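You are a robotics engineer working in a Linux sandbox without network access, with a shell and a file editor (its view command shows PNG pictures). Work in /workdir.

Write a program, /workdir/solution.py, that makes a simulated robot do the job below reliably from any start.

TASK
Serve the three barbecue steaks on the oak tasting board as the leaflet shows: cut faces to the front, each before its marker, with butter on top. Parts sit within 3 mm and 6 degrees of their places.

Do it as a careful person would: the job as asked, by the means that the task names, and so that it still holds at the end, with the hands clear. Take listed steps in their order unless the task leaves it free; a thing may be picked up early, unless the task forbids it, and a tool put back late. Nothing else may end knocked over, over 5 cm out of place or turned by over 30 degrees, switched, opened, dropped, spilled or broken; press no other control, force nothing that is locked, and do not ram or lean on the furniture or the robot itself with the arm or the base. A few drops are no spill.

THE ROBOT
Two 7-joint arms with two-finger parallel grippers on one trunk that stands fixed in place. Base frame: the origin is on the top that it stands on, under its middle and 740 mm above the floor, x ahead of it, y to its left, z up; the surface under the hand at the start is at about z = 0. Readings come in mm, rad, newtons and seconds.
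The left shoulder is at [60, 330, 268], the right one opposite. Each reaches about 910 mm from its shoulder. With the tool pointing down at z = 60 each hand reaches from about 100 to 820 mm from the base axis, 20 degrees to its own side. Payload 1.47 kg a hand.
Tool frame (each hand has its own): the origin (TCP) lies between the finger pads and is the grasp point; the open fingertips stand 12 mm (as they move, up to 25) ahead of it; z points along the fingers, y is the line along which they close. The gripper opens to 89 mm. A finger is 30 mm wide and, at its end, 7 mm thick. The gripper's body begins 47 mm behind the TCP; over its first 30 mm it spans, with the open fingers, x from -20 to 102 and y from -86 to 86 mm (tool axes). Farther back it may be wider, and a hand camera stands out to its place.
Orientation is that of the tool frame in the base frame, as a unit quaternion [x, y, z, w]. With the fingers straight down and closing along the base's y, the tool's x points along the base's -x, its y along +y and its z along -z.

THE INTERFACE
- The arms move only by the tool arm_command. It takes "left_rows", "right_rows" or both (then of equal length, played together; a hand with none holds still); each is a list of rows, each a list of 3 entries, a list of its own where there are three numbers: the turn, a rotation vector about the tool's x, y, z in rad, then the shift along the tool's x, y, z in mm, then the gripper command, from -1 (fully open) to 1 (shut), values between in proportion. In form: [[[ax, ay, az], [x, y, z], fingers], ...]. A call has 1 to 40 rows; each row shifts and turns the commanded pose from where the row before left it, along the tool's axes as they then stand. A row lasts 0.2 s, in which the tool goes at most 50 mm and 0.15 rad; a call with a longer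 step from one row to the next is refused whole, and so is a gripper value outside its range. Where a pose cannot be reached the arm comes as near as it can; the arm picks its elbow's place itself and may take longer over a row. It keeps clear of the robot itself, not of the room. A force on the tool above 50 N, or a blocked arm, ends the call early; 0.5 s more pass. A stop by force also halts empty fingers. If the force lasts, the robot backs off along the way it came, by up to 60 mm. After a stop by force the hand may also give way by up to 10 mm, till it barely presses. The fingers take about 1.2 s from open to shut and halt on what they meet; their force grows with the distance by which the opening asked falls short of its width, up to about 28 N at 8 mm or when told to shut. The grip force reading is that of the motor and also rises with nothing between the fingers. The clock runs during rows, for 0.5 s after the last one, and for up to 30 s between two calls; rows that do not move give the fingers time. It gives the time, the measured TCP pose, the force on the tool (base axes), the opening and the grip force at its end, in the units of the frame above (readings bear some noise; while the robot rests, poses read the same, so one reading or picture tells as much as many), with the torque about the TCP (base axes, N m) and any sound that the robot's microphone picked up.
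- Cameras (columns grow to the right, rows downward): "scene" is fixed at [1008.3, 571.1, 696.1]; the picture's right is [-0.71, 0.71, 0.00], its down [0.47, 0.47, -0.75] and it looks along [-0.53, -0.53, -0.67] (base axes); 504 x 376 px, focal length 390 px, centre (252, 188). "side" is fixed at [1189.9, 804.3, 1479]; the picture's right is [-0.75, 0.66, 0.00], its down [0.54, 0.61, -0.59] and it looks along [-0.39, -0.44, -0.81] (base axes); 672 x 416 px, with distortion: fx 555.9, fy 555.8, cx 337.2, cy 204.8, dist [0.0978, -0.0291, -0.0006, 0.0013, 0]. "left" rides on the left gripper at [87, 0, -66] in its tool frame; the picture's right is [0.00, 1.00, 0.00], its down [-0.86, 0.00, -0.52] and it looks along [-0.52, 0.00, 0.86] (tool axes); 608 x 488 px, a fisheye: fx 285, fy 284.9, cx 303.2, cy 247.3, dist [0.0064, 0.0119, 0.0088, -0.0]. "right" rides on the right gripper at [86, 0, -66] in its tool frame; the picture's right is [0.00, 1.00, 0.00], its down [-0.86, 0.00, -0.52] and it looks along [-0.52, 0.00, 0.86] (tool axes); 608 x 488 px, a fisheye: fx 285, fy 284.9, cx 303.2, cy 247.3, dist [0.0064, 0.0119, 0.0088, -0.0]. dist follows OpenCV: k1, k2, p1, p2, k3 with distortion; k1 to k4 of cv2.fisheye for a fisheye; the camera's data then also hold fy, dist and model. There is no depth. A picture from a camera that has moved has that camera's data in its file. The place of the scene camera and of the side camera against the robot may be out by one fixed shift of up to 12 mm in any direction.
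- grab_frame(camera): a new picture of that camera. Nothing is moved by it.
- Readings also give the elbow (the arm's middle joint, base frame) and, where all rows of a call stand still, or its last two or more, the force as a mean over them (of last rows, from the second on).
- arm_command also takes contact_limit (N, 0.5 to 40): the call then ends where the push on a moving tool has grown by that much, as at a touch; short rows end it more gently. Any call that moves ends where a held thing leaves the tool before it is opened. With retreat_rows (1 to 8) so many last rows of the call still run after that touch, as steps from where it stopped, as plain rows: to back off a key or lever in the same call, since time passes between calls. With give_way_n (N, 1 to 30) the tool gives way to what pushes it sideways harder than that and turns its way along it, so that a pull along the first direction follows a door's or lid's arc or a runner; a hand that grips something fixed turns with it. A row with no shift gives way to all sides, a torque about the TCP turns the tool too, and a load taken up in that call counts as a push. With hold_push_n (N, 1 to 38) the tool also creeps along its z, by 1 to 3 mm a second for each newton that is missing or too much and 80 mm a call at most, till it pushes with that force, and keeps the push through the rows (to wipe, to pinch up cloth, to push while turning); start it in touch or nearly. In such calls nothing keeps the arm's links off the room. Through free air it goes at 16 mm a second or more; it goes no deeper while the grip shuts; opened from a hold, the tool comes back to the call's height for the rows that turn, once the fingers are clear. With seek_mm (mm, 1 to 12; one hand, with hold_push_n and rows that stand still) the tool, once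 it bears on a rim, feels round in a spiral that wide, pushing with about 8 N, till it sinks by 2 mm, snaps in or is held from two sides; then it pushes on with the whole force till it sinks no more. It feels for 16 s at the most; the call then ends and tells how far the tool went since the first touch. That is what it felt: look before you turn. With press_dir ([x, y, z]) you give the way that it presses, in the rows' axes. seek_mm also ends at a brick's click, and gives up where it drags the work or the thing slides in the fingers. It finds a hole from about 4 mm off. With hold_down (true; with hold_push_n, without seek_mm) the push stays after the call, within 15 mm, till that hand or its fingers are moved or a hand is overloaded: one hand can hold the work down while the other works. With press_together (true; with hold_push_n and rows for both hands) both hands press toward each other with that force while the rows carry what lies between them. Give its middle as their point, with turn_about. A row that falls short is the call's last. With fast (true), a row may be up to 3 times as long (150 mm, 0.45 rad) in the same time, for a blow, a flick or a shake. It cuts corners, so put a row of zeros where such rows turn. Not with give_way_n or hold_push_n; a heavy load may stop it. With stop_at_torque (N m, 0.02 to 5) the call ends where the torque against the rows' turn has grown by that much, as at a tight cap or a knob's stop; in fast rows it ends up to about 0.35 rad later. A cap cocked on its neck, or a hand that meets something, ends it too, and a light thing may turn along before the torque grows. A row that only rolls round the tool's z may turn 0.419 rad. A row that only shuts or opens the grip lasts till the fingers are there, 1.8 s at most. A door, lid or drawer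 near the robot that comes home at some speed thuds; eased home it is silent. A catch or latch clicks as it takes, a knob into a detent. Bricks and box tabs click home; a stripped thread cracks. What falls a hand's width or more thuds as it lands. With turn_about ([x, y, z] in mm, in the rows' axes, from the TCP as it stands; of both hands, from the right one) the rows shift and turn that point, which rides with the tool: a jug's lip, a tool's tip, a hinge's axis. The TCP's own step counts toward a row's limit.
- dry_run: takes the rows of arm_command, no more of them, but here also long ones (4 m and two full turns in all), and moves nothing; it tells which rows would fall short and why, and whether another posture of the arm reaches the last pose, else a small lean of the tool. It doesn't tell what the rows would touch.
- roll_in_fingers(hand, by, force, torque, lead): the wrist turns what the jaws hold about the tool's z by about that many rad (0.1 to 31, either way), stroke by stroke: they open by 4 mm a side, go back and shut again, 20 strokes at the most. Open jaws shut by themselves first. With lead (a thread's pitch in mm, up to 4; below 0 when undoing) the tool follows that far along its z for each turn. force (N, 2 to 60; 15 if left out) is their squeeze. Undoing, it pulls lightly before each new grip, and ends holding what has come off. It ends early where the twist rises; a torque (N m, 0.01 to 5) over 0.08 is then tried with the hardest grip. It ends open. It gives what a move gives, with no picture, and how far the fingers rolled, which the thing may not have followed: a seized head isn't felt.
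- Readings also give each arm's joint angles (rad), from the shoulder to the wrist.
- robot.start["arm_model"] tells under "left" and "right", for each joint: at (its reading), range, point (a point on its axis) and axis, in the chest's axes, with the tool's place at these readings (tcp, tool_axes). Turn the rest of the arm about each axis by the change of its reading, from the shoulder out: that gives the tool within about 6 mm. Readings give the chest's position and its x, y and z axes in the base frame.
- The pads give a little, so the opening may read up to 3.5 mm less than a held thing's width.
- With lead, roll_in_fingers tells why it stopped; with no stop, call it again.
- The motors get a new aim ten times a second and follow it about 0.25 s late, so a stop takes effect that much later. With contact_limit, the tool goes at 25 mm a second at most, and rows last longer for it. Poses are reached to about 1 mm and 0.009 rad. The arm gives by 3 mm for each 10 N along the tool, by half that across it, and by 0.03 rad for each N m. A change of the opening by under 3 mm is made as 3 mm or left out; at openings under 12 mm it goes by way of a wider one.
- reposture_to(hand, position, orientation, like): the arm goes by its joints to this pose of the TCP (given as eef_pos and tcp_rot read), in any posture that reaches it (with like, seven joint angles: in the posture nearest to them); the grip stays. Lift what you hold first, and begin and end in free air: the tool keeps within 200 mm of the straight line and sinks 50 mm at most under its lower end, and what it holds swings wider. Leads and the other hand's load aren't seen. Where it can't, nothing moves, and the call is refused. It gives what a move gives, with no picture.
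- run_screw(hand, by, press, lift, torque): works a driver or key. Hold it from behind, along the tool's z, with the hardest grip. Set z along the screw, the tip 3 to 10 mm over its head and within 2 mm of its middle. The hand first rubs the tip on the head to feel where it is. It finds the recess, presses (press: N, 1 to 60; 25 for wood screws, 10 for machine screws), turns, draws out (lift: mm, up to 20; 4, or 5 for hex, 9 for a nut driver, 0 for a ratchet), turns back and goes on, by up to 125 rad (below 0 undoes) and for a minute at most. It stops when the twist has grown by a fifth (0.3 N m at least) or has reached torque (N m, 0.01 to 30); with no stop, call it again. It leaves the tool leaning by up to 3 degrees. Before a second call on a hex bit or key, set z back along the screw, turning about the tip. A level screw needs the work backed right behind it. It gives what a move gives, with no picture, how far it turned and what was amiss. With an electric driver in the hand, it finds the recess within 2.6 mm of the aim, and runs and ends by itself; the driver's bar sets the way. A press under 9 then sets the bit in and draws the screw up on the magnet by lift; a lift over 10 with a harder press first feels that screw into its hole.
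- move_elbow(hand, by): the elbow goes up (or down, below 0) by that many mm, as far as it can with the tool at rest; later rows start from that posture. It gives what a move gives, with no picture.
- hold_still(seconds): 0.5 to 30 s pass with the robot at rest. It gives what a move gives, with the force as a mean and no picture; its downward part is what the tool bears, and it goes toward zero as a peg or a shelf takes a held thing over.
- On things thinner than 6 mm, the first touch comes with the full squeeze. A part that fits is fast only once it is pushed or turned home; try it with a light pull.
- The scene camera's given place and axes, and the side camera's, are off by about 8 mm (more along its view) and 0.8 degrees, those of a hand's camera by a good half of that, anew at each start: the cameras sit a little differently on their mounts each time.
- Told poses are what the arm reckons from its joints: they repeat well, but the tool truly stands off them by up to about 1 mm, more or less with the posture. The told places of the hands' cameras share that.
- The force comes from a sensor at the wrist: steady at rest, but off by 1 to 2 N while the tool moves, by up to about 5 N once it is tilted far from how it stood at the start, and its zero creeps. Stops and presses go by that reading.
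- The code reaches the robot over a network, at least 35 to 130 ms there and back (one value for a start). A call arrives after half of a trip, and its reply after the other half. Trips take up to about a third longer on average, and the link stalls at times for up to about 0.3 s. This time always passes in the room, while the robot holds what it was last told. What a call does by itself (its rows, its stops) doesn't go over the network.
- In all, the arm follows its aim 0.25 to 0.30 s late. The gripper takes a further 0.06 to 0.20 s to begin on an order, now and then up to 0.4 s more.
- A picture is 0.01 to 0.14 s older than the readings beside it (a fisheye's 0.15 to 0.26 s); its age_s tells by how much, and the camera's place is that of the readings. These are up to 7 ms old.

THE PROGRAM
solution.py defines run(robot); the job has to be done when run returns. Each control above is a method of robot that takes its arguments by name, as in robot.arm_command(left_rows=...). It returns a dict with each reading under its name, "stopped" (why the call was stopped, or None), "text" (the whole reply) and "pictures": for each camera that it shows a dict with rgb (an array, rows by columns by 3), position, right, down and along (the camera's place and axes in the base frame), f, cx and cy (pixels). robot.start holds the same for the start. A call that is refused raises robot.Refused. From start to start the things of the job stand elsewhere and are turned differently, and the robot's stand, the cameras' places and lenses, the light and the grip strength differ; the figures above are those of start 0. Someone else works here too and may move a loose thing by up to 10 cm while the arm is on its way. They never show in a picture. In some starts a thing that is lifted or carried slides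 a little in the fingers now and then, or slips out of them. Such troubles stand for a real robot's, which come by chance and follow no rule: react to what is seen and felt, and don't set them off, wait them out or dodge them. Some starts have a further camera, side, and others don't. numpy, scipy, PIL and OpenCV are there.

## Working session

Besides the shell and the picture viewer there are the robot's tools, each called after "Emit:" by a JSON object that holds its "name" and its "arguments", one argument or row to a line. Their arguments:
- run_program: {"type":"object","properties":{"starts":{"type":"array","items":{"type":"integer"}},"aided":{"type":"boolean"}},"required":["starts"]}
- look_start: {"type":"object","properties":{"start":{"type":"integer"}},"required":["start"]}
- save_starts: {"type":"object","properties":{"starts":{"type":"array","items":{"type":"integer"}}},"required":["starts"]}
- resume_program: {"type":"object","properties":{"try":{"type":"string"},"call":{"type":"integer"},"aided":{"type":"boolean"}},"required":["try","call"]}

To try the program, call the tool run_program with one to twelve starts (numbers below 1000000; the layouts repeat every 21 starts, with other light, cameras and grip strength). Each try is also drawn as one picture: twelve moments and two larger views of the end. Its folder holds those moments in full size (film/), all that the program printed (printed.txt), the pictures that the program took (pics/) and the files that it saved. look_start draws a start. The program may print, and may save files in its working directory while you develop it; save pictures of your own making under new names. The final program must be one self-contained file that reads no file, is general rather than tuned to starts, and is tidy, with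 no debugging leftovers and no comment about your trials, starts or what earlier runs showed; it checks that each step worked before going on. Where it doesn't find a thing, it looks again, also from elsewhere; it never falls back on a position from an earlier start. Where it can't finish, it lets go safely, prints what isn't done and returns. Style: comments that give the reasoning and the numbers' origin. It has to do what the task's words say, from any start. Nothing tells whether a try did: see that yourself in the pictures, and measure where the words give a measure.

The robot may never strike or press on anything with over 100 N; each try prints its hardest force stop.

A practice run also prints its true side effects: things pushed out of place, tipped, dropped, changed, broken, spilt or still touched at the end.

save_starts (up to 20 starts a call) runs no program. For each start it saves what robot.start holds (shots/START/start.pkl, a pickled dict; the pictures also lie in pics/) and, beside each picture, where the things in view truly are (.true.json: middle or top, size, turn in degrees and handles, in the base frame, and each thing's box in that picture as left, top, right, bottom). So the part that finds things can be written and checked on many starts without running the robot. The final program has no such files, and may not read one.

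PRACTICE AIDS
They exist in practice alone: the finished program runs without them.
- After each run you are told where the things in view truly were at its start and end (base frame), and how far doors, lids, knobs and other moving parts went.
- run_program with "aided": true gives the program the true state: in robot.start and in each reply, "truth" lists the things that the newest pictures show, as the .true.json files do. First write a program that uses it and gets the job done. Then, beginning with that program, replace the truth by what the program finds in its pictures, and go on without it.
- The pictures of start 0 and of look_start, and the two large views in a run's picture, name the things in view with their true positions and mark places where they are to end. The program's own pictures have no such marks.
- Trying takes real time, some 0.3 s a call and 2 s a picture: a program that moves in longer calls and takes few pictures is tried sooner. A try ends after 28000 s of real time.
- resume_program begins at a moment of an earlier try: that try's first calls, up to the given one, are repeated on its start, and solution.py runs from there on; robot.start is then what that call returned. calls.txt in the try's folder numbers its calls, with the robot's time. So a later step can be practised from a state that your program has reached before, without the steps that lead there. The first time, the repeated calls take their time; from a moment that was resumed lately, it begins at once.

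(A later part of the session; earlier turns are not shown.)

```bash
cd /workdir; cat src/e_search.py src/f_plan.py
```

```text
# ---------------------------------------------------------------- finding things

class Kind(Shape):
    """A sort of thing: its shape, the ways it may lie, and how many turns about its axis leave it the same."""

    def __init__(self, name, solids, attitudes=(), fold=1, rims=()):
        super().__init__(solids, rims)
        self.name, self.fold = name, fold
        self.attitudes = [np.eye(4)] + [about(axis, angle) for axis, angle in attitudes]


ROUND = 0  # as a fold: the same at every turn
BOARD = Kind("board", board(), rims=RIMS)
LEAFLET = Kind("leaflet", leaflet())
TRAYS = [Kind("pine tray", pine_tray()), Kind("white tray", white_tray())]
DISH = Kind("dish", dish(), [], 2)
STEAKS = [Kind(f"{name} steak", steak(name), [(Y, 90), (Y, -90), (X, 180)]) for name in ("rare", "medium", "well")]
BUTTER = Kind("butter", butter(), [(X, 35), (X, 90)], ROUND)
MARKERS = [Kind(f"{name} marker", marker(colour), [(X, 90)], 2)
           for name, colour in (("rare", "red"), ("medium", "pink"), ("well", "brown"))]
DIPS = [Kind(f"{name} dip", dip(cup, filling), [(X, 20), (X, 90)], ROUND) for name, cup, filling in
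        (("barbecue", "green", "barbecue"), ("chili", "white", "chili"), ("horseradish", "orange", "cream"))]
BOTTLE = Kind("bottle", bottle(), [(X, 90), (Y, 90)], 2)
MILL = Kind("mill", mill(), [(X, 91)], ROUND)
BRUSH = Kind("brush", brush(), [(X, 87.5)], ROUND)
# Things of one shape are looked for together and then told apart by their colours.
FAMILIES = [[BOARD], [LEAFLET], TRAYS[:1], TRAYS[1:], [DISH], STEAKS, [BUTTER], [BOTTLE], [MILL], [BRUSH], DIPS, MARKERS]
LARGE = [BOARD, LEAFLET, *TRAYS]
EVERYWHERE = (180, -660), (760, 660)
RANDOM = np.random.default_rng(0)


def ground(places, things):
    """The height of the topmost known surface at each place."""
    sky = np.array([500, 0, 1e6])
    points = np.c_[places[:, :2], np.zeros(len(places))]
    return norm(points - sky, axis=1) - first_hits(sky, points, things)[0]


def best_views(views, place, count):
    """The nearest views that show a place clear of the fingers."""
    def shows(view):
        return view.inside(view.project(place)) and first_hits(view.eye[:3, 3], place[None], [view.hand])[1][0] < 0

    return sorted(filter(shows, views), key=lambda view: norm(view.eye[:3, 3] - place))[:count]


def plan(views, points, colours):
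    """How far the views agree that each point shows one of these colours, as log odds against the background."""
    total, count = np.zeros((2, len(points)))
    for view in views:
        cells = view.cell(view.project(points))
        seen = norm(points - view.eye[:3, 3], axis=1) < np.minimum(view.depth[cells] + 8, 650)
        total += seen * np.clip(LIKELY[np.c_[colours], view.codes[cells]].max(0) - view.background[cells], -3, 3)
        count += seen
    return (total - 2) / (count + 1)


def wide_area(views, colour, low, high, border):
    """The largest area of a colour, as a list with one slab; empty if it is no larger than a part."""
    grid = np.mgrid[0:900:6, -900:900:6, 0:1][..., 0].transpose(1, 2, 0) + max(high / 2, 0) * Z
    odds = plan(views, grid.reshape(-1, 3), [COLOUR[colour]]).reshape(grid.shape[:2])
    areas, _ = label(binary_opening(odds > 0.5, np.ones((3, 3))))
    sizes = np.bincount(areas[areas > 0], minlength=1)
    if sizes.max() * 6 ** 2 < 90 ** 2:
        return []
    outline = cv2.convexHull(np.float32(grid[maximum_filter(areas == sizes.argmax(), 1 + border // 3), :2]))
    return [slab(colour, cv2.approxPolyDP(outline, 5, True)[:, 0], low, high)]


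def seeds(kind, views, known, region):
    """Places at which the views agree on a patch of the kind's colours, the clearest first."""
    (low, high), step = region, 12 if kind in LARGE else 4
    grid = np.mgrid[low[0]:high[0]:step, low[1]:high[1]:step].transpose(1, 2, 0)
    places = grid.reshape(-1, 2)
    floor, found = ground(places, known), []
    size = np.sort(kind.high - kind.low)[1] / step
    # One level is just over what lies there, the other near the top of a thing that stands in a holder.
    for level in (np.maximum(floor, 0) + 6, np.clip(floor, 0, 12) + 0.8 * kind.high[2]):
        points = np.c_[places, level]
        odds = np.where(floor > -1, plan(views, points, np.unique(kind.colours)), -1).reshape(grid.shape[:2])
        patch = gaussian_filter(np.maximum(odds, -0.5), size / 6)
        patch -= 0.5 * np.maximum(gaussian_filter(odds, size), 0)  # wide areas of the colour are something else
        peaks = np.flatnonzero((patch == maximum_filter(patch, ceil(size))) & (patch > -0.3))
        found += [(patch.flat[i], points[i]) for i in peaks]
    chosen = []
    for _, place in sorted(found, key=lambda item: -item[0]):
        if all(norm(place[:2] - other[:2]) > size * step / 2 for other in chosen):
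            chosen.append(place)
    return chosen


def turns(vectors):
    poses = np.tile(np.eye(4), (len(vectors), 1, 1))
    poses[:, :3, :3] = Rotation.from_rotvec(vectors).as_matrix()
    return poses


def settle(kind, attitude, seed, views, known):
    """The pose near a seed that best explains the colours: random tries, drawn ever closer round the best."""
    corners, count = moved(attitude, kind.corners - kind.middle), 200
    spread = np.ptp(corners[:, :2], axis=0).max() / 4
    # The leaflet stands at the back, to be read from the front.
    yaws = RANDOM.normal(pi / 2, 0.2, (count, 1)) if kind is LEAFLET else RANDOM.uniform(-pi, pi, (count, 1))
    poses = turns(yaws * Z) @ attitude
    poses[:, :2, 3] = seed[:2] + RANDOM.normal(0, spread * 0.7, (count, 2))
    loose = kind not in LARGE
    floor = np.maximum(ground(poses[:, :3, 3], known), 0) * loose
    floor[::2] = np.minimum(floor[::2], 10)  # it may stand in a holder or pocket, not on it
    poses[:, 2, 3] = floor - corners[:, 2].min()
    for scale in (1, 0.6, 0.35, 0.2, 0):
        merit = paint(kind, poses @ shift(*-kind.middle), views)[0]
        best = np.argsort(-merit)[:8]
        if not scale:
            return poses[best[0]] @ shift(*-kind.middle), merit[best[0]]
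        poses = np.tile(poses[best], (12, 1, 1))
        jitter = RANDOM.normal(0, scale, (len(poses), 6)) * (np.arange(len(poses)) >= 8)[:, None]
        poses[:, :3, :3] = turns(jitter[:, 3:] * [0.04 * loose, 0.04 * loose, 0.3])[:, :3, :3] @ poses[:, :3, :3]
        poses[:, :3, 3] += jitter[:, :3] * [spread / 2, spread / 2, 3 * loose]


def spun(kind, pose, angle):
    """A pose turned about the thing's own axis."""
    return pose @ shift(*kind.middle) @ about(Z, angle) @ shift(*-kind.middle)


def odds(thing, views):
    """Mean log odds, over the pixels that a thing should cover, that it is there."""
    merit, area = paint(thing.shape, thing.pose[None], views)
    return merit[0] / (area[0] + 100)


def candidates(kind, count, views, known, region):
    """Fitted guesses for a kind, each with a mark for how well edges and colours agree, and its views."""
    large = kind in LARGE
    slack = (30, 30, 0.3, 0.1, 0.1, 8) if large else (5, 5, 4, 15, 15, 10)
    for seed in seeds(kind, views, known, region)[:count + 3]:
        near = best_views(views, seed, 5)
        tries = sorted((settle(kind, attitude, seed, near, known) for attitude in kind.attitudes[:1] + kind.attitudes),
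                       key=lambda item: -item[1])
        poses = [pose for pose, merit in tries[:3] if merit > 0.6 * tries[0][1] or large]
        if kind is LEAFLET:  # the white arms beside it make its colour a poor guide along its width
            poses = [pose @ shift(x) for pose in poses for x in (-80, 0, 80)]
        for pose in poses:
            rough = Thing(kind.name, kind, pose)
            fit(rough, near, known, slack, (32, 22, 14, 9, 6) if large else (7,))
            for angle in (0, 180) if kind.fold == 1 else (0,):
                thing = Thing(kind.name, kind, spun(kind, rough.pose, angle))
                share = fit(thing, near, known, slack, (5, 3, 2))
                # A tray's holder is small, so a tie goes to the usual way round, with the holder at the back.
                mark = share + 0.2 * odds(thing, near) + 0.03 * thing.pose[1, 0] * (kind in TRAYS)
                if share > (0.35 if large else 0.25) and mark > 0.55 and ground(thing.centre[None], known) > -1:
                    yield mark, thing, near


def overlap(a, b):
    """Whether two guesses claim the same room."""
    return any(np.mean(q.outside(moved(p.pose, p.shape.skin)) < 1) > 0.25 for p, q in ((a, b), (b, a)))


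def search(kinds, views, known, region=EVERYWHERE):
    """Looks for one thing of each kind in the list; gives those that it finds."""
    found = []
    for family in FAMILIES:
        wanted = [kind for kind in kinds if kind in family]
        if not wanted:
            continue
        for view in views:
            view.expect(known + found)
        guesses = [guess for kind in dict.fromkeys(wanted) for guess in candidates(kind, len(wanted), views, known + found, region)]
        best = []
        for _, thing, near in sorted(guesses, key=lambda guess: -guess[0]):
            if len(best) < len(wanted) and not any(overlap(thing, other) for other, _ in best):
                best.append((thing, near))
        namings = [[Thing(kind.name, kind, thing.pose) for kind, (thing, _) in zip(order, best)]
                   for order in itertools.permutations(wanted, len(best))]
        found += max(namings, key=lambda things: sum(odds(thing, near) for thing, (_, near) in zip(things, best)))
    return found


def refit(thing, views, others, reaches=(8, 5, 3, 2)):
    """Fits a part anew. One that stands nearly upright on a level top is taken to stand flat on it."""
    share = fit(thing, views, others, (3, 3, 2, 6, 6, 4), reaches)
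    foot = moved(thing.pose, thing.shape.corners[thing.shape.corners[:, 2] < 2] * 1.05)
    levels = ground(np.vstack([thing.centre, foot]), [other for other in others if other is not thing])
    if lean(thing.pose) < 12 and levels.max() - 1 < levels[0] < 12 and abs(thing.pose[2, 3] - levels[0]) < 6:
        centre = thing.centre
        thing.pose = shift(*centre) @ turn(swing(thing.pose[:3, 2], Z)) @ shift(*-centre) @ thing.pose
        thing.pose[2, 3] = levels[0]
        share = fit(thing, views, others, (3, 3, 0.03, 0.01, 0.01, 4), reaches[1:])
    return share


# ---------------------------------------------------------------- planning

class Relief:
    """Heights of everything on the table, widened by 2, 8 and 16 mm for three grades of clearance."""

    CELL, LOW, HIGH = 2, np.array([100, -800]), np.array([800, 800])

    def __init__(self, things):
        grid = np.mgrid[self.LOW[0]:self.HIGH[0]:self.CELL, self.LOW[1]:self.HIGH[1]:self.CELL].transpose(1, 2, 0)
        heights = np.zeros(grid.shape[:2], np.float32)
        for thing in things:
            if thing.name != "table":
                low, high = np.sort(self.cells(moved(thing.pose, thing.shape.corners)), axis=0)[[0, -1]]
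                window = np.s_[low[0]:high[0] + 1, low[1]:high[1] + 1]
                tops = ground(grid[window].reshape(-1, 2), [thing]).reshape(heights[window].shape)
                heights[window] = np.maximum(heights[window], tops)
        self.heights = {radius: cv2.dilate(heights, cv2.getStructuringElement(cv2.MORPH_ELLIPSE, (radius + 1,) * 2))
                        for radius in (0, 2, 8, 16)}

    def cells(self, points):
        return ((np.clip(points[..., :2], self.LOW, self.HIGH - self.CELL) - self.LOW) / self.CELL + 0.5).astype(int)

    def under(self, points, radius):
        cells = self.cells(points)
        return self.heights[radius][cells[..., 0], cells[..., 1]]

    def room(self, poses, points, radius):
        """For each pose, how far the lowest of the points that ride on it is above the relief."""
        placed = np.float32(points) @ np.float32(poses[:, :3, :3].transpose(0, 2, 1)) + np.float32(poses[:, None, :3, 3])
        return (placed[..., 2] - self.under(placed, radius)).min(1)


@lru_cache(maxsize=None)
def hand_points(opening):
    """Points on the edges of the finger pads, and points on the rest of the hand."""
    def wire(solids, spacing):
        return np.vstack([np.linspace(a, b, ceil(norm(a - b) / spacing) + 1) for solid in solids for a, b in solid.edges])

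    solids = gripper(opening)
    rest = np.vstack([wire(solids[4:-1], 14)] + [solid.skin(18) for solid in solids[4:]])
    return np.unique(wire(solids[:4], 5), axis=0), rest[np.unique(rest // 6, axis=0, return_index=True)[1]]


class Grip:
    """A way to hold a part: between which faces (axis, width), where, and how far the fingertips go past that."""

    def __init__(self, axis, width, height, depth, shut=None, cost=0.0):
        self.axis, self.width, self.centre, self.depth, self.cost = axis, width, height * Z, depth, cost
        self.soft = shut is not None
        self.shut = shut if self.soft else max(width - 8, 0)
        self.wide = max(width + 10, 16)

    def tools(self, both_ways):
        """Tool poses in the part's frame, pitched and shifted in steps, each with a cost for being unusual."""
        base = about(Z, 90) if self.axis is X else np.eye(4)
        poses, costs = [], []
        for flip, pitch, side, less in itertools.product((0, 180)[:1 + both_ways], range(-90, 91, 15), (0, -5, 5), (0, 2, 4)):
            poses.append(shift(*self.centre) @ base @ about(Z, flip) @ about(Y, pitch) @ DOWN
                         @ shift(side, 0, self.depth - less - fingertip(self.width)))
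            costs.append(self.cost + abs(side) / 10 + less / 4)
        return np.array(poses), np.array(costs)


# The fingertips stay above the pocket or the dish's rim when the part is seated. Steak and butter dent from
# 7 N on, so the jaws are asked for only a little less than their width, which squeezes them with about 5 N.
GRIPS = {DISH: [Grip(X, 58, 14, 6)], BUTTER: [Grip(X, 24, 6, 3.5, shut=21)],
         BOTTLE: [Grip(Y, 32, 84, 8), Grip(X, 26, 130, 8, cost=0.5), Grip(X, 56, 84, 8, cost=0.7)],
         MILL: [Grip(X, 38, 91, 8)], BRUSH: [Grip(X, 22, 118, 8)],
         **{kind: [Grip(X, 44, 20, 4.5, shut=41.4)] for kind in STEAKS},
         **{kind: [Grip(Y, 4, 53, 10), Grip(X, 46, 52, 2, cost=1)] for kind in MARKERS},
         **{kind: [Grip(X, 44, 23, 9)] for kind in DIPS}}


def equivalents(kind, pose):
    """The poses that look the same as this one."""
    count = kind.fold or 24
    return np.array([pose @ about(Z, 360 * k / count) for k in range(count)])


class Holds:
    """All ways to hold a part at one pose, with what they cost for leaning and for coming near other things."""

    def __init__(self, kind, pose, others, lean_cost):
        self.poses = equivalents(kind, pose)
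        around, beside = Relief(others), Relief(others + [Thing(kind.name, kind, pose)])
        self.styles, tools, costs = [], [], []
        for grip in GRIPS[kind]:
            local, unusual = grip.tools(kind.fold == 1)
            self.styles += [(grip, tool) for tool in local]
            tools.append(self.poses @ local[:, None])
            tilt = np.degrees(np.arccos(np.clip(-tools[-1][..., 2, 2], -1, 1)))
            cost = np.where(tilt < 62, unusual[:, None] / 2 + lean_cost * tilt / 15, np.inf)
            (pads, rest), (shut_pads, _) = hand_points(grip.wide), hand_points(grip.width)
            for relief, points, radius, need, price in (
                    (around, shut_pads, 2, 0.7, np.inf), (beside, pads, 2, 0.7, np.inf), (around, rest, 8, 5, np.inf),
                    (beside, rest, 0, 3, np.inf), (around, pads, 8, 0.7, 0.4), (around, rest, 16, 8, 0.6)):
                still = np.isfinite(cost)
                cost[still] += np.where(relief.room(tools[-1][still], points, radius) > need, 0, price)
            costs.append(cost)
        self.tools, self.costs, self.relief = np.vstack(tools), np.vstack(costs), around

    def best(self, arm, style):
        """The cost and the part's pose for the handiest way in which an arm can use a style."""
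        options = [(np.inf, None)]
        for k in np.argsort(self.costs[style]):
            if self.costs[style, k] >= min(cost for cost, _ in options):
                break
            tool = self.tools[style, k]
            if arm.reaches(tool) and arm.reaches(shift(z=50) @ tool) and forearm_clear(arm, tool, self.relief):
                options.append((self.costs[style, k] + 0.06 * arm.posture(tool)[6] ** 2, self.poses[k]))
        return min(options, key=lambda option: option[0])


def forearm_clear(arm, tool, relief):
    _, points, _ = arm.chain(arm.posture(tool))
    line = np.vstack([np.linspace(points[3], points[4], 12), points[5]])
    return relief.room(np.array([shift(x, y) for x in (-45, 45) for y in (-45, 45)]), line, 16).min() > 75


class Route:
    """One arm's way to take a part from one pose to another without changing its grip."""

    def __init__(self, picks, places, arms):
        self.cost = np.inf
        bounds = picks.costs.min(1) + places.costs.min(1)
        for style in np.argsort(bounds):
            if bounds[style] >= self.cost:
                break
            for arm in arms:
                cost, start = picks.best(arm, style)
                more, goal = places.best(arm, style) if start is not None else (np.inf, None)
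                if goal is not None:
                    cost += more + norm(start[:3, 3] - arm.shoulder) / 1000
                    if cost < self.cost:
                        self.cost, self.arm, self.start, self.goal = cost, arm, start, goal
                        self.grip, self.tool = picks.styles[style]


def free_spots(things, near, radius):
    """Level, empty places on the table or a tray, the nearest to a point first."""
    relief = Relief(things)
    spots = np.mgrid[330:680:35, -520:521:40].reshape(2, -1).T
    rings = spots[:, None] + np.vstack([circle(2 * radius * share, 0)[:, :2] for share in (0.1, 0.4, 0.7, 1)])
    top, bottom = relief.under(rings, 16).max(1), relief.under(rings, 0).min(1)
    on_table = ground((spots[:, None] + circle(2 * radius + 60, 0)[:, :2]).reshape(-1, 2), things[:1]).reshape(len(spots), -1).min(1) > -1
    free = np.c_[spots, bottom][on_table & (top - bottom < 1) & (top < 12)]
    return free[np.argsort(norm(free[:, :2] - near[:2], axis=1))]
```

```bash
cd /workdir; cat src/g_job.py devtail.py dv.py
```

```text
# ---------------------------------------------------------------- the job

class Place:
    """Where a part belongs on the board, the height of the rim that it has to pass, and what it lies on."""

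    def __init__(self, kind, x, y, z, rim=BOARD_TOP, on=None):
        self.kind, self.pose, self.rim, self.on = kind, shift(x, y, z), rim, on
        self.thing, self.tries = None, 0


def leaflet_places():
    """The leaflet's steps in their order; its columns run from rare to well done."""
    dishes = [Place(DISH, x, 12, 17) for x in COLUMNS]
    steaks = [Place(kind, x, 12, 20, 35, on) for kind, x, on in zip(STEAKS, COLUMNS, dishes)]
    butter = [Place(BUTTER, x, 17, 48.5, 48.5, on) for x, on in zip(COLUMNS, steaks)]
    markers = [Place(kind, x, 86, 8) for kind, x in zip(MARKERS, COLUMNS)]
    dips = [Place(kind, x, -74, 13) for kind, x in zip(DIPS, COLUMNS)]
    tools = [Place(BOTTLE, 124, 72, 12), Place(MILL, 124, 0, 12), Place(BRUSH, 124, -68, 0)]
    return dishes + steaks + butter + markers + dips + tools


def camera_at(place, yaw, pitch=0):
    """The tool pose that puts the camera at a place, looking down and along a heading."""
    return shift(*place) @ about(Z, yaw) @ about(Y, pitch) @ DOWN @ shift(*-MOUNT[:3, 3])


class Cook:
    def __init__(self, robot):
        self.arms = [Arm(robot, side) for side in ("left", "right")]
        self.places = leaflet_places()
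        self.things = [slab("table", oblong(1400, 1400, 0), -30, 0)]
        self.lost = [Thing(kind.name, kind) for kind in [LEAFLET, *TRAYS] + [place.kind for place in self.places]]
        self.board = None

    # ------------------------------------------------------------ moving about

    def others(self, thing):
        return [other for other in self.things if other is not thing]

    def move(self, arm, goal, load=None):
        """Goes up, across and down, no higher than it takes to clear everything: what slips then falls less."""
        for other in self.arms:
            if other is not arm and gap(other.pose, other.home)[0] > 20:
                self.cross(other, other.home)
        self.cross(arm, goal, load)

    def cross(self, arm, goal, load=None):
        if not arm.reaches(goal):
            raise Trouble(f"the {arm.side} arm cannot reach {goal[:3, 3].round()}")
        start = arm.aim
        points = np.vstack([*hand_points(round(arm.opening)), *hand_points(round(arm.asked))]
                           + ([moved(inv(arm.pose) @ load.pose, load.shape.skin)] if load else []))
        way = np.array([start] + arm.path(start, goal, arm.posture(goal)[6] - arm.joints[6], 10))
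        room = Relief(self.others(load)).room(way, points, 16)
        if any(thing.shape in (BOTTLE, MILL, BRUSH) for thing in self.lost):
            room = np.minimum(room, Relief([]).room(way, points, 0) - 150)  # a tall thing may be anywhere
        height = (way[:, 2, 3] + 18 - room).max()
        corners = [shift(z=max(height - pose[2, 3], 0)) @ pose for pose in (start, goal)] if room.min() < 18 else []
        arm.travel(*corners, goal, pace=30 if load else 40)

    # ------------------------------------------------------------ looking

    def look(self, arm):
        view = arm.picture()
        view.balance(self.things)
        return view

    def look_from(self, arm, poses):
        views = []
        for pose in poses:
            if arm.reaches(pose):
                pads, rest = hand_points(round(arm.opening))
                room = Relief(self.things).room(pose[None], np.vstack([pads, rest]), 16)[0]
                self.move(arm, shift(z=max(20 - room, 0)) @ pose)
                views.append(self.look(arm))
        return views

    def look_over_side(self, arm, nudge=0):
        """Four views from all round the arm's half of the table, from above the leaflet's top."""
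        side = arm.sign
        return self.look_from(arm, [camera_at((x + nudge, (y - nudge) * side, 350), yaw * side) for x, y, yaw in
                                    ((500, 560, -90), (620, 430, 180), (450, 300, 180), (500, 220, 90))])

    def look_round(self, arm, place, height, turns):
        """Views of a place, each from a turn of the wrist and a pitch in degrees."""
        poses = []
        for yaw, pitch in turns:
            heading = arm.bearing(place) + arm.sign * radians(yaw)
            back = height * np.tan(radians(10 - pitch))
            poses.append(camera_at(place + [-back * cos(heading), -back * sin(heading), height], degrees(heading), pitch))
        return self.look_from(arm, poses)

    def look_over_board(self, arm):
        return self.look_round(arm, self.board.centre, 295, ((55, 0), (140, 15), (225, -15), (305, 0)))

    def survey(self):
        """Finds the table and the board, calibrates both cameras on the board, then finds all else."""
        for arm in self.arms:
            arm.travel(shift(z=max(0, 300 - arm.pose[2, 3])) @ arm.pose)
            arm.reposture(arm.home)
        views = []
        for nudge in (0, 40, -40):
            views += [view for arm in self.arms for view in self.look_over_side(arm, nudge)]
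            for view in views:
                view.expect([])
            self.things = wide_area(views, "table", -30, 0, 0) or self.things[:1]
            for self.board in search([BOARD], views, self.things):
                rounds = [(arm, self.look_over_board(arm)) for arm in self.arms[::-1]]
                if all([calibrate(arm, some, self.board, self.things) for arm, some in rounds]):
                    views += [view for _, some in rounds for view in some]
                    self.things.append(self.board)
                    for view in views:
                        view.expect(self.things)
                    self.things += wide_area(views, "cloth", 0, 60, 18)
                    self.find(views)
                    return
        raise Trouble("the board was not found")

    def find(self, views, region=EVERYWHERE):
        for new in search([thing.shape for thing in self.lost], views, self.things, region):
            thing = next(thing for thing in self.lost if thing.shape is new.shape)
            self.lost.remove(thing)
            self.things.append(thing)
            thing.pose = new.pose
            if thing.shape not in LARGE:
                refit(thing, best_views(views, thing.centre, 5), self.things, (3, 2, 2))

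    def lose(self, thing):
        if thing in self.things:
            self.things.remove(thing)
            self.lost.append(thing)
        for place in self.places:
            if place.thing is thing:
                place.thing = None

    def look_again(self):
        """Looks for what is lost: first round where it was last, then over the whole table."""
        for thing in list(self.lost):
            if thing in self.lost and thing.pose is not None:
                place = thing.centre * [1, 1, 0]
                arm = self.arms[place[1] < 0]
                views = self.look_round(arm, place, 280, ((110, 0), (180, -15), (250, 0)))
                self.find(views, (place[:2] - 220, place[:2] + 220))
        if self.lost:
            nudge = RANDOM.uniform(-40, 40)
            self.find([view for arm in self.arms for view in self.look_over_side(arm, nudge) + self.look_over_board(arm)])

    def inspect(self, arm, thing, tool, last_straight):
        """Two close views of a part: from straight above a tool pose, and from one side."""
        pads, rest = hand_points(round(arm.asked))
        rise = max(40, 14 - Relief([thing]).room(tool[None], pads, 16)[0])
        straight = shift(z=rise) @ tool
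        heading = unit(tool[:3, 0] * [1, 1, 0])
        asides = [shift(*-back * heading + side * np.cross(Z, heading) + 50 * Z) @ straight for back in (50, 0) for side in (85, -85)]
        asides.sort(key=lambda pose: (not arm.reaches(pose), -min(Relief(self.things).room(pose[None], rest, 16)[0], 20)))
        views = []
        for aside in (True, False) if last_straight else (False, True):
            if aside:
                views += self.look_from(arm, asides[:1])
            else:
                if last_straight:
                    self.move(arm, straight)
                else:
                    arm.travel(straight, pace=20)
                views.append(self.look(arm))
        return views

    # ------------------------------------------------------------ handling

    def route(self, thing, goal, lean_cost=1.0):
        others = self.others(thing)
        return Route(Holds(thing.shape, thing.pose, others, 0.5), Holds(thing.shape, goal, others, lean_cost), self.arms)

    def pick(self, thing, route, goal):
        """Looks closely, plans again with what it saw, and takes the part; gives the route that it took."""
        arm = route.arm
        for _ in range(3):
            arm.asked = route.grip.wide
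            tool = route.start @ route.tool
            views = self.inspect(arm, thing, tool, True)
            share = refit(thing, views, self.things)
            for view in views:
                view.expect(self.others(thing))
            log("inspect", thing=thing, share=share, odds=odds(thing, views), views=views)
            if share < 0.25 or odds(thing, views) < 0:
                self.lose(thing)
                raise Trouble(f"the {thing.name} is not where it was")
            better = self.route(thing, goal)
            if better.cost > route.cost + 2 or better.arm is not arm:
                raise Trouble(f"the {thing.name} does not lie as it seemed to")
            route = better
            distance, angle = gap(tool, route.start @ route.tool)
            if distance < 15 and angle < 40 and arm.asked == route.grip.wide:
                break
        tool, grip = route.start @ route.tool, route.grip
        arm.asked = grip.wide
        above = shift(z=arm.aim[2, 3] - tool[2, 3]) @ tool
        arm.travel(above)
        arm.trim(tool, np.zeros(3), 0.5)
        if not arm.feel(Z * (tool[2, 3] - arm.pose[2, 3]), 4, 5):
            arm.play([shift(z=8 * k) @ arm.aim for k in range(1, 6)])
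            raise Trouble(f"the fingers met something on their way to the {thing.name}")
        arm.trim(tool, np.zeros(3), 0.4)
        arm.grip(grip.shut)
        log("grip", thing=thing, miss=(inv(tool) @ arm.pose)[:3, 3], opening=arm.opening, squeeze=arm.squeeze, force=arm.force)
        if not self.holds(arm, grip):
            self.let_go(arm, grip)
            self.lose(thing)
            raise Trouble(f"the fingers did not close on the {thing.name}")
        # The jaws have centred the part and turned its faces square to them.
        held = inv(arm.pose) @ route.start
        held = turn(swing(held[:3, :3] @ route.tool[:3, 1], Y)) @ held
        held[1, 3] -= moved(held, grip.centre)[1]
        route.held = held
        arm.play([shift(z=z) @ arm.aim for z in (1, 3, 7, 13, 20, 26, 30)])
        self.follow(arm, thing, route)
        return route

    @staticmethod
    def holds(arm, grip):
        least = grip.shut + 0.6 if grip.soft else grip.width - 2.5
        return least < arm.opening < grip.width + 2.5

    def follow(self, arm, thing, route):
        """Takes the part's pose along with the hand's, as long as it is still between the fingers."""
        thing.pose = arm.pose @ route.held
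        if not self.holds(arm, route.grip):
            self.lose(thing)
            raise Trouble(f"the {thing.name} slipped out of the fingers")

    @staticmethod
    def let_go(arm, grip):
        arm.grip(grip.wide)
        arm.play([shift(z=z) @ arm.aim for z in (1, 3, 7, 13, 21, 30)])

    def sight(self, arm, thing, route):
        """From one picture: how the part sits in the hand, and where the board is as this arm reckons."""
        view = self.look(arm)
        self.follow(arm, thing, route)
        seen = Thing("board", BOARD, self.board.pose)
        share = fit(seen, [view], self.others(self.board), (2, 2, 0.7, 0.2, 0.2, 0.4), (8, 5, 3, 2))
        before = route.held
        frame = arm.pose @ shift(*moved(route.held, route.grip.centre))
        inhand = fit(thing, [view], self.things, (1.5, 0.03, 0.5, 0.05, 1.5, 0.05), (7, 4, 3, 2), frame)
        route.held = inv(arm.pose) @ thing.pose
        log("sight", thing=thing, board=share, dboard=inv(self.board.pose) @ seen.pose, share=inhand,
            dheld=shift(*-moved(before, route.grip.centre)) @ route.held @ inv(before) @ shift(*moved(before, route.grip.centre)), views=[view])
        return seen.pose

    def put(self, thing, route, goal, rim, on_board):
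        """Carries the held part over its goal, lowers it till it is seated and lets go."""
        arm, grip = route.arm, route.grip
        local = inv(self.board.pose) @ route.goal
        goal = route.goal
        hover = shift(z=rim + 12 - goal[2, 3])
        self.move(arm, hover @ goal @ inv(route.held), thing)
        for _ in range(3):
            board = self.sight(arm, thing, route)
            goal = board @ local if on_board else goal
            tool = goal @ inv(route.held)
            distance, angle = gap(hover @ tool, arm.pose)
            if distance < 3 and angle < 2:
                break
            arm.travel(hover @ tool, pace=5)
        foot = inv(arm.pose) @ thing.pose[:, 3]
        arm.travel(shift(z=rim + 3 - goal[2, 3]) @ tool, pace=4)
        arm.trim(tool, foot[:3], 0.25)
        miss = moved(tool, foot[:3]) - moved(arm.pose, foot[:3])
        free = arm.feel(Z * (tool[2, 3] - arm.pose[2, 3] - (0 if grip.soft else 8)), 3, 1.5)
        self.follow(arm, thing, route)
        log("put", thing=thing, miss=miss[:2], free=free, at=inv(goal) @ thing.pose, force=arm.force)
        arm.grip(grip.wide)
        thing.pose = goal
        return tool

    def check(self, arm, thing, tool, place):
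        arm.play([shift(z=z) @ arm.aim for z in (1, 3, 7, 13, 20)])
        views = self.inspect(arm, thing, arm.aim @ shift(z=20), False)
        seen = Thing("board", BOARD, self.board.pose)
        fit(seen, views, self.others(self.board), (2, 2, 0.7, 0.2, 0.2, 0.4), (8, 5, 3, 2))
        goal = thing.pose
        share = refit(thing, views, self.things)
        log("check", thing=thing, share=share, at=inv(seen.pose) @ thing.pose, views=views)

    def serve(self, place):
        goal = self.board.pose @ place.pose
        loose = [thing for thing in self.things if thing.shape is place.kind and all(thing is not p.thing for p in self.places)]
        if not loose:
            raise Trouble(f"no {place.kind.name} was found")
        route, thing = min(((self.route(thing, goal), thing) for thing in loose), key=lambda pair: pair[0].cost)
        if route.cost == np.inf:
            raise Trouble(f"no way to take the {thing.name}")
        route = self.pick(thing, route, goal)
        tool = self.put(thing, route, goal, place.rim, True)
        self.check(route.arm, thing, tool, place)
        place.thing = thing

    def work(self):
        self.survey()
        log("survey", things=self.things, lost=[t.name for t in self.lost])
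        if self.lost:
            self.look_again()
        for place in self.places:
            while not place.thing and place.tries < 3 and (not place.on or place.on.thing):
                place.tries += 1
                try:
                    self.serve(place)
                except Trouble as trouble:
                    print(trouble)
                    log("trouble", text=str(trouble))
                    if self.lost:
                        self.look_again()
        for arm in self.arms:
            self.move(arm, arm.home)


def run(robot):
    Cook(robot).work()


# ---- dev only
import pickle as _pk, time as _tm, traceback as _tb
_DEV = dict(n=0, cook=None, robot=None, t0=_tm.time(), calls=0, sim=0, truth=[])
def _fmt(v):
    if isinstance(v, Thing): return v.name + ('@' + _fmt(v.pose) if v.pose is not None else '')
    if isinstance(v, np.ndarray) and v.shape == (4, 4): return '(' + _fmt(v[:3, 3]) + _fmt(np.degrees(turn_of(v))) + ')'
    if isinstance(v, np.ndarray): return '[' + ' '.join(f'{x:.1f}' for x in v.ravel()) + ']'
    if isinstance(v, View): return f'#{v.number}'
    if isinstance(v, (list, tuple)): return '[' + ', '.join(map(_fmt, v)) + ']'
    if isinstance(v, (float, np.floating)): return f'{v:.2f}'
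    return str(v)
def _state():
    c = _DEV['cook']
    return dict(things=[(t.name, t.pose, t.shape.corners if t.name in ('table', 'cloth') else None) for t in c.things], mounts={a.side: a.mount for a in c.arms})
def log(tag, **kw):
    with open('log.txt', 'a') as f: print(f"{_DEV['calls']} {_DEV['sim']:.0f}s {tag}", *[f'{k}={_fmt(v)}' for k, v in kw.items()], file=f)
    with open('events.pkl', 'ab') as f:
        _pk.dump(dict(tag=tag, call=_DEV['calls'], state=_state(), truth=_DEV['truth'], **{k: (v.name, v.pose) if isinstance(v, Thing) else [x.number for x in v] if k == 'views' else v for k, v in kw.items() if k != 'things'}), f)
class _Rec:
    def __init__(s, r): s.r = r; s.start = r.start; s.Refused = r.Refused
    def __getattr__(s, name):
        def call(**kw):
            rep = getattr(s.r, name)(**kw); _DEV['calls'] += 1; _DEV['sim'] = rep.get('time_s', _DEV['sim']); _DEV['truth'] = rep.get('truth', _DEV['truth'])
            _DEV['last'] = rep
            with open('calls.pkl', 'ab') as f: _pk.dump((name, kw, {k: v for k, v in rep.items() if k != 'pictures'}), f)
            if rep.get('stopped') and 'contact_limit' not in kw or 'sound' in rep.get('text', '').lower():
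                with open('log.txt', 'a') as f: print(_DEV['calls'], 'REPLY', rep.get('stopped'), [l for l in rep['text'].splitlines() if 'sound' in l.lower()], file=f)
            return rep
        return call
_init = View.__init__
def _vinit(s, picture, arm):
    _init(s, picture, arm); s.number = _DEV['n']; _DEV['n'] += 1
    p = {k: v for k, v in picture.items() if k != 'rgb'}
    with open('views.pkl', 'ab') as f: _pk.dump(dict(p, png=cv2.imencode('.png', s.rgb)[1], tool=arm.pose, side=arm.side, opening=arm.opening, call=_DEV['calls'], state=_state(), truth=_DEV['truth']), f)
View.__init__ = _vinit
_cinit = Cook.__init__
def _ci(s, robot): _DEV['cook'] = s; _cinit(s, robot)
Cook.__init__ = _ci
_run = run
def run(robot):
    _pk.dump({k: v for k, v in robot.start.items() if k != 'pictures'}, open('start.pkl', 'wb'))
    try: _run(_Rec(robot))
    except Exception: print(_tb.format_exc()[-900:])
    print(f"real {_tm.time() - _DEV['t0']:.0f}s cpu {_tm.process_time():.0f}s sim {_DEV['sim']:.0f}s calls {_DEV['calls']} pics {_DEV['n']}")
# dev loader: executes the source parts into this namespace
import os,glob,pickle,json,time,sys
for _f in sorted(glob.glob('/workdir/src/*.py')): exec(compile(open(_f).read(),_f,'exec'))
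from devlib import save,grid,up,shots,cal0,tcp,ortho
np.set_printoptions(precision=2,suppress=True,linewidth=200)
class FakeArm:
    def __init__(s,side): s.side=side; s.mount=MOUNT
def load(s):
    D=pickle.load(open(glob.glob(f'/workdir/runs/0[01][089]_start{s}/survey.pkl')[0],'rb'))
    A={h:FakeArm(h) for h in('left','right')}; V=[]
    for p in D['shots']:
        a=A[p['side']]; a.pose=p['tool']; a.opening=p['opening']; v=View(p,a); v.i=p['i']; V.append(v)
    return V,A,D
def old(run):
    m=pickle.load(open('/workdir/v/mount0.pkl','rb')); A={h:FakeArm(h) for h in m}; V=[]
    for p in shots(run):
        h=p['cam']; a=A[h]; a.mount=m[h][1]; a.pose=m[h][0]@tcp(p); a.opening=p['state'][h+'_opening']; v=View(p,a); v.tag=p['tag']
        v.tools={k:m[k][0]@tcp(p,k) for k in m}; v.openings={k:p['state'][k+'_opening'] for k in m}; V.append(v)
    return V
def draw(v,things,k=2,crop=None,size=None,color=(0,255,0),gain=1,im=None):
    if im is None: im=up(np.clip(255*(v.rgb/255.)**(1/gain),0,255).astype(np.uint8),k)
    for t in things:
        e=moved(inv(t.pose),v.eye[:3,3])
        E=[s.outline(e) for s in t.shape.solids]+[np.stack([r,np.roll(r,1,0)],1) for r in t.shape.rims]
        for a,b in np.vstack(E):
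            n=int(norm(a-b)/6)+2; P=moved(t.pose,np.linspace(a,b,n))
            if (moved(inv(v.eye),P)[:,2]<0).any(): continue
            cv2.polylines(im,[np.int32((v.project(P)+.5)*k*8-4)],False,color,1,cv2.LINE_AA,3)
    if crop is not None:
        uv=v.project(moved(crop.pose,crop.shape.corners)); c=(uv.min(0)+uv.max(0))/2; r=(uv.max(0)-uv.min(0)).max()/2+12
        im=cv2.getRectSubPix(im,(int(2*r*k),int(2*r*k)),tuple((c+.5)*k))
        if size: im=cv2.resize(im,(size,size),interpolation=cv2.INTER_AREA if im.shape[0]>size else cv2.INTER_CUBIC)
    return im
def tpose(t,h):
    return shift(*t['centre'])@about(Z,t['yaw'])@shift(z=-h/2)
MK={'cast iron dish':(dish,18),'rare steak':(lambda:steak('rare'),29),'medium steak':(lambda:steak('medium'),29),'well done steak':(lambda:steak('well'),29),'herb butter round':(butter,13),
'rare marker':(lambda:marker('red'),64),'medium marker':(lambda:marker('pink'),64),'well done marker':(lambda:marker('brown'),64),'barbecue sauce dip':(lambda:dip('green','barbecue'),32),'chili flakes dip':(lambda:dip('white','chili'),32),'horseradish dip':(lambda:dip('orange','cream'),32)}
def loadcal(s):
    V,A,D=load(s); m=pickle.load(open('/workdir/v/mounts.pkl','rb'))[s]
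    for h in A: A[h].mount=m[h]
    return V,A,D,Thing('board',Shape(board(),RIMS),m['leftB'])
KINDS={k.name:k for f in FAMILIES for k in f}
def loadfound(s):
    V,A,D,B=loadcal(s); B.shape=BOARD; f=pickle.load(open(f'/workdir/v/found{s}.pkl','rb'))
    T=[Thing(n,Shape([Solid(n,c)]),np.eye(4)) for n,c in f['slabs']]+[B]+[Thing(n,KINDS[n],p) for n,p in f['things']]
    for v in V: v.balance(T)
    return V,A,D,T
```

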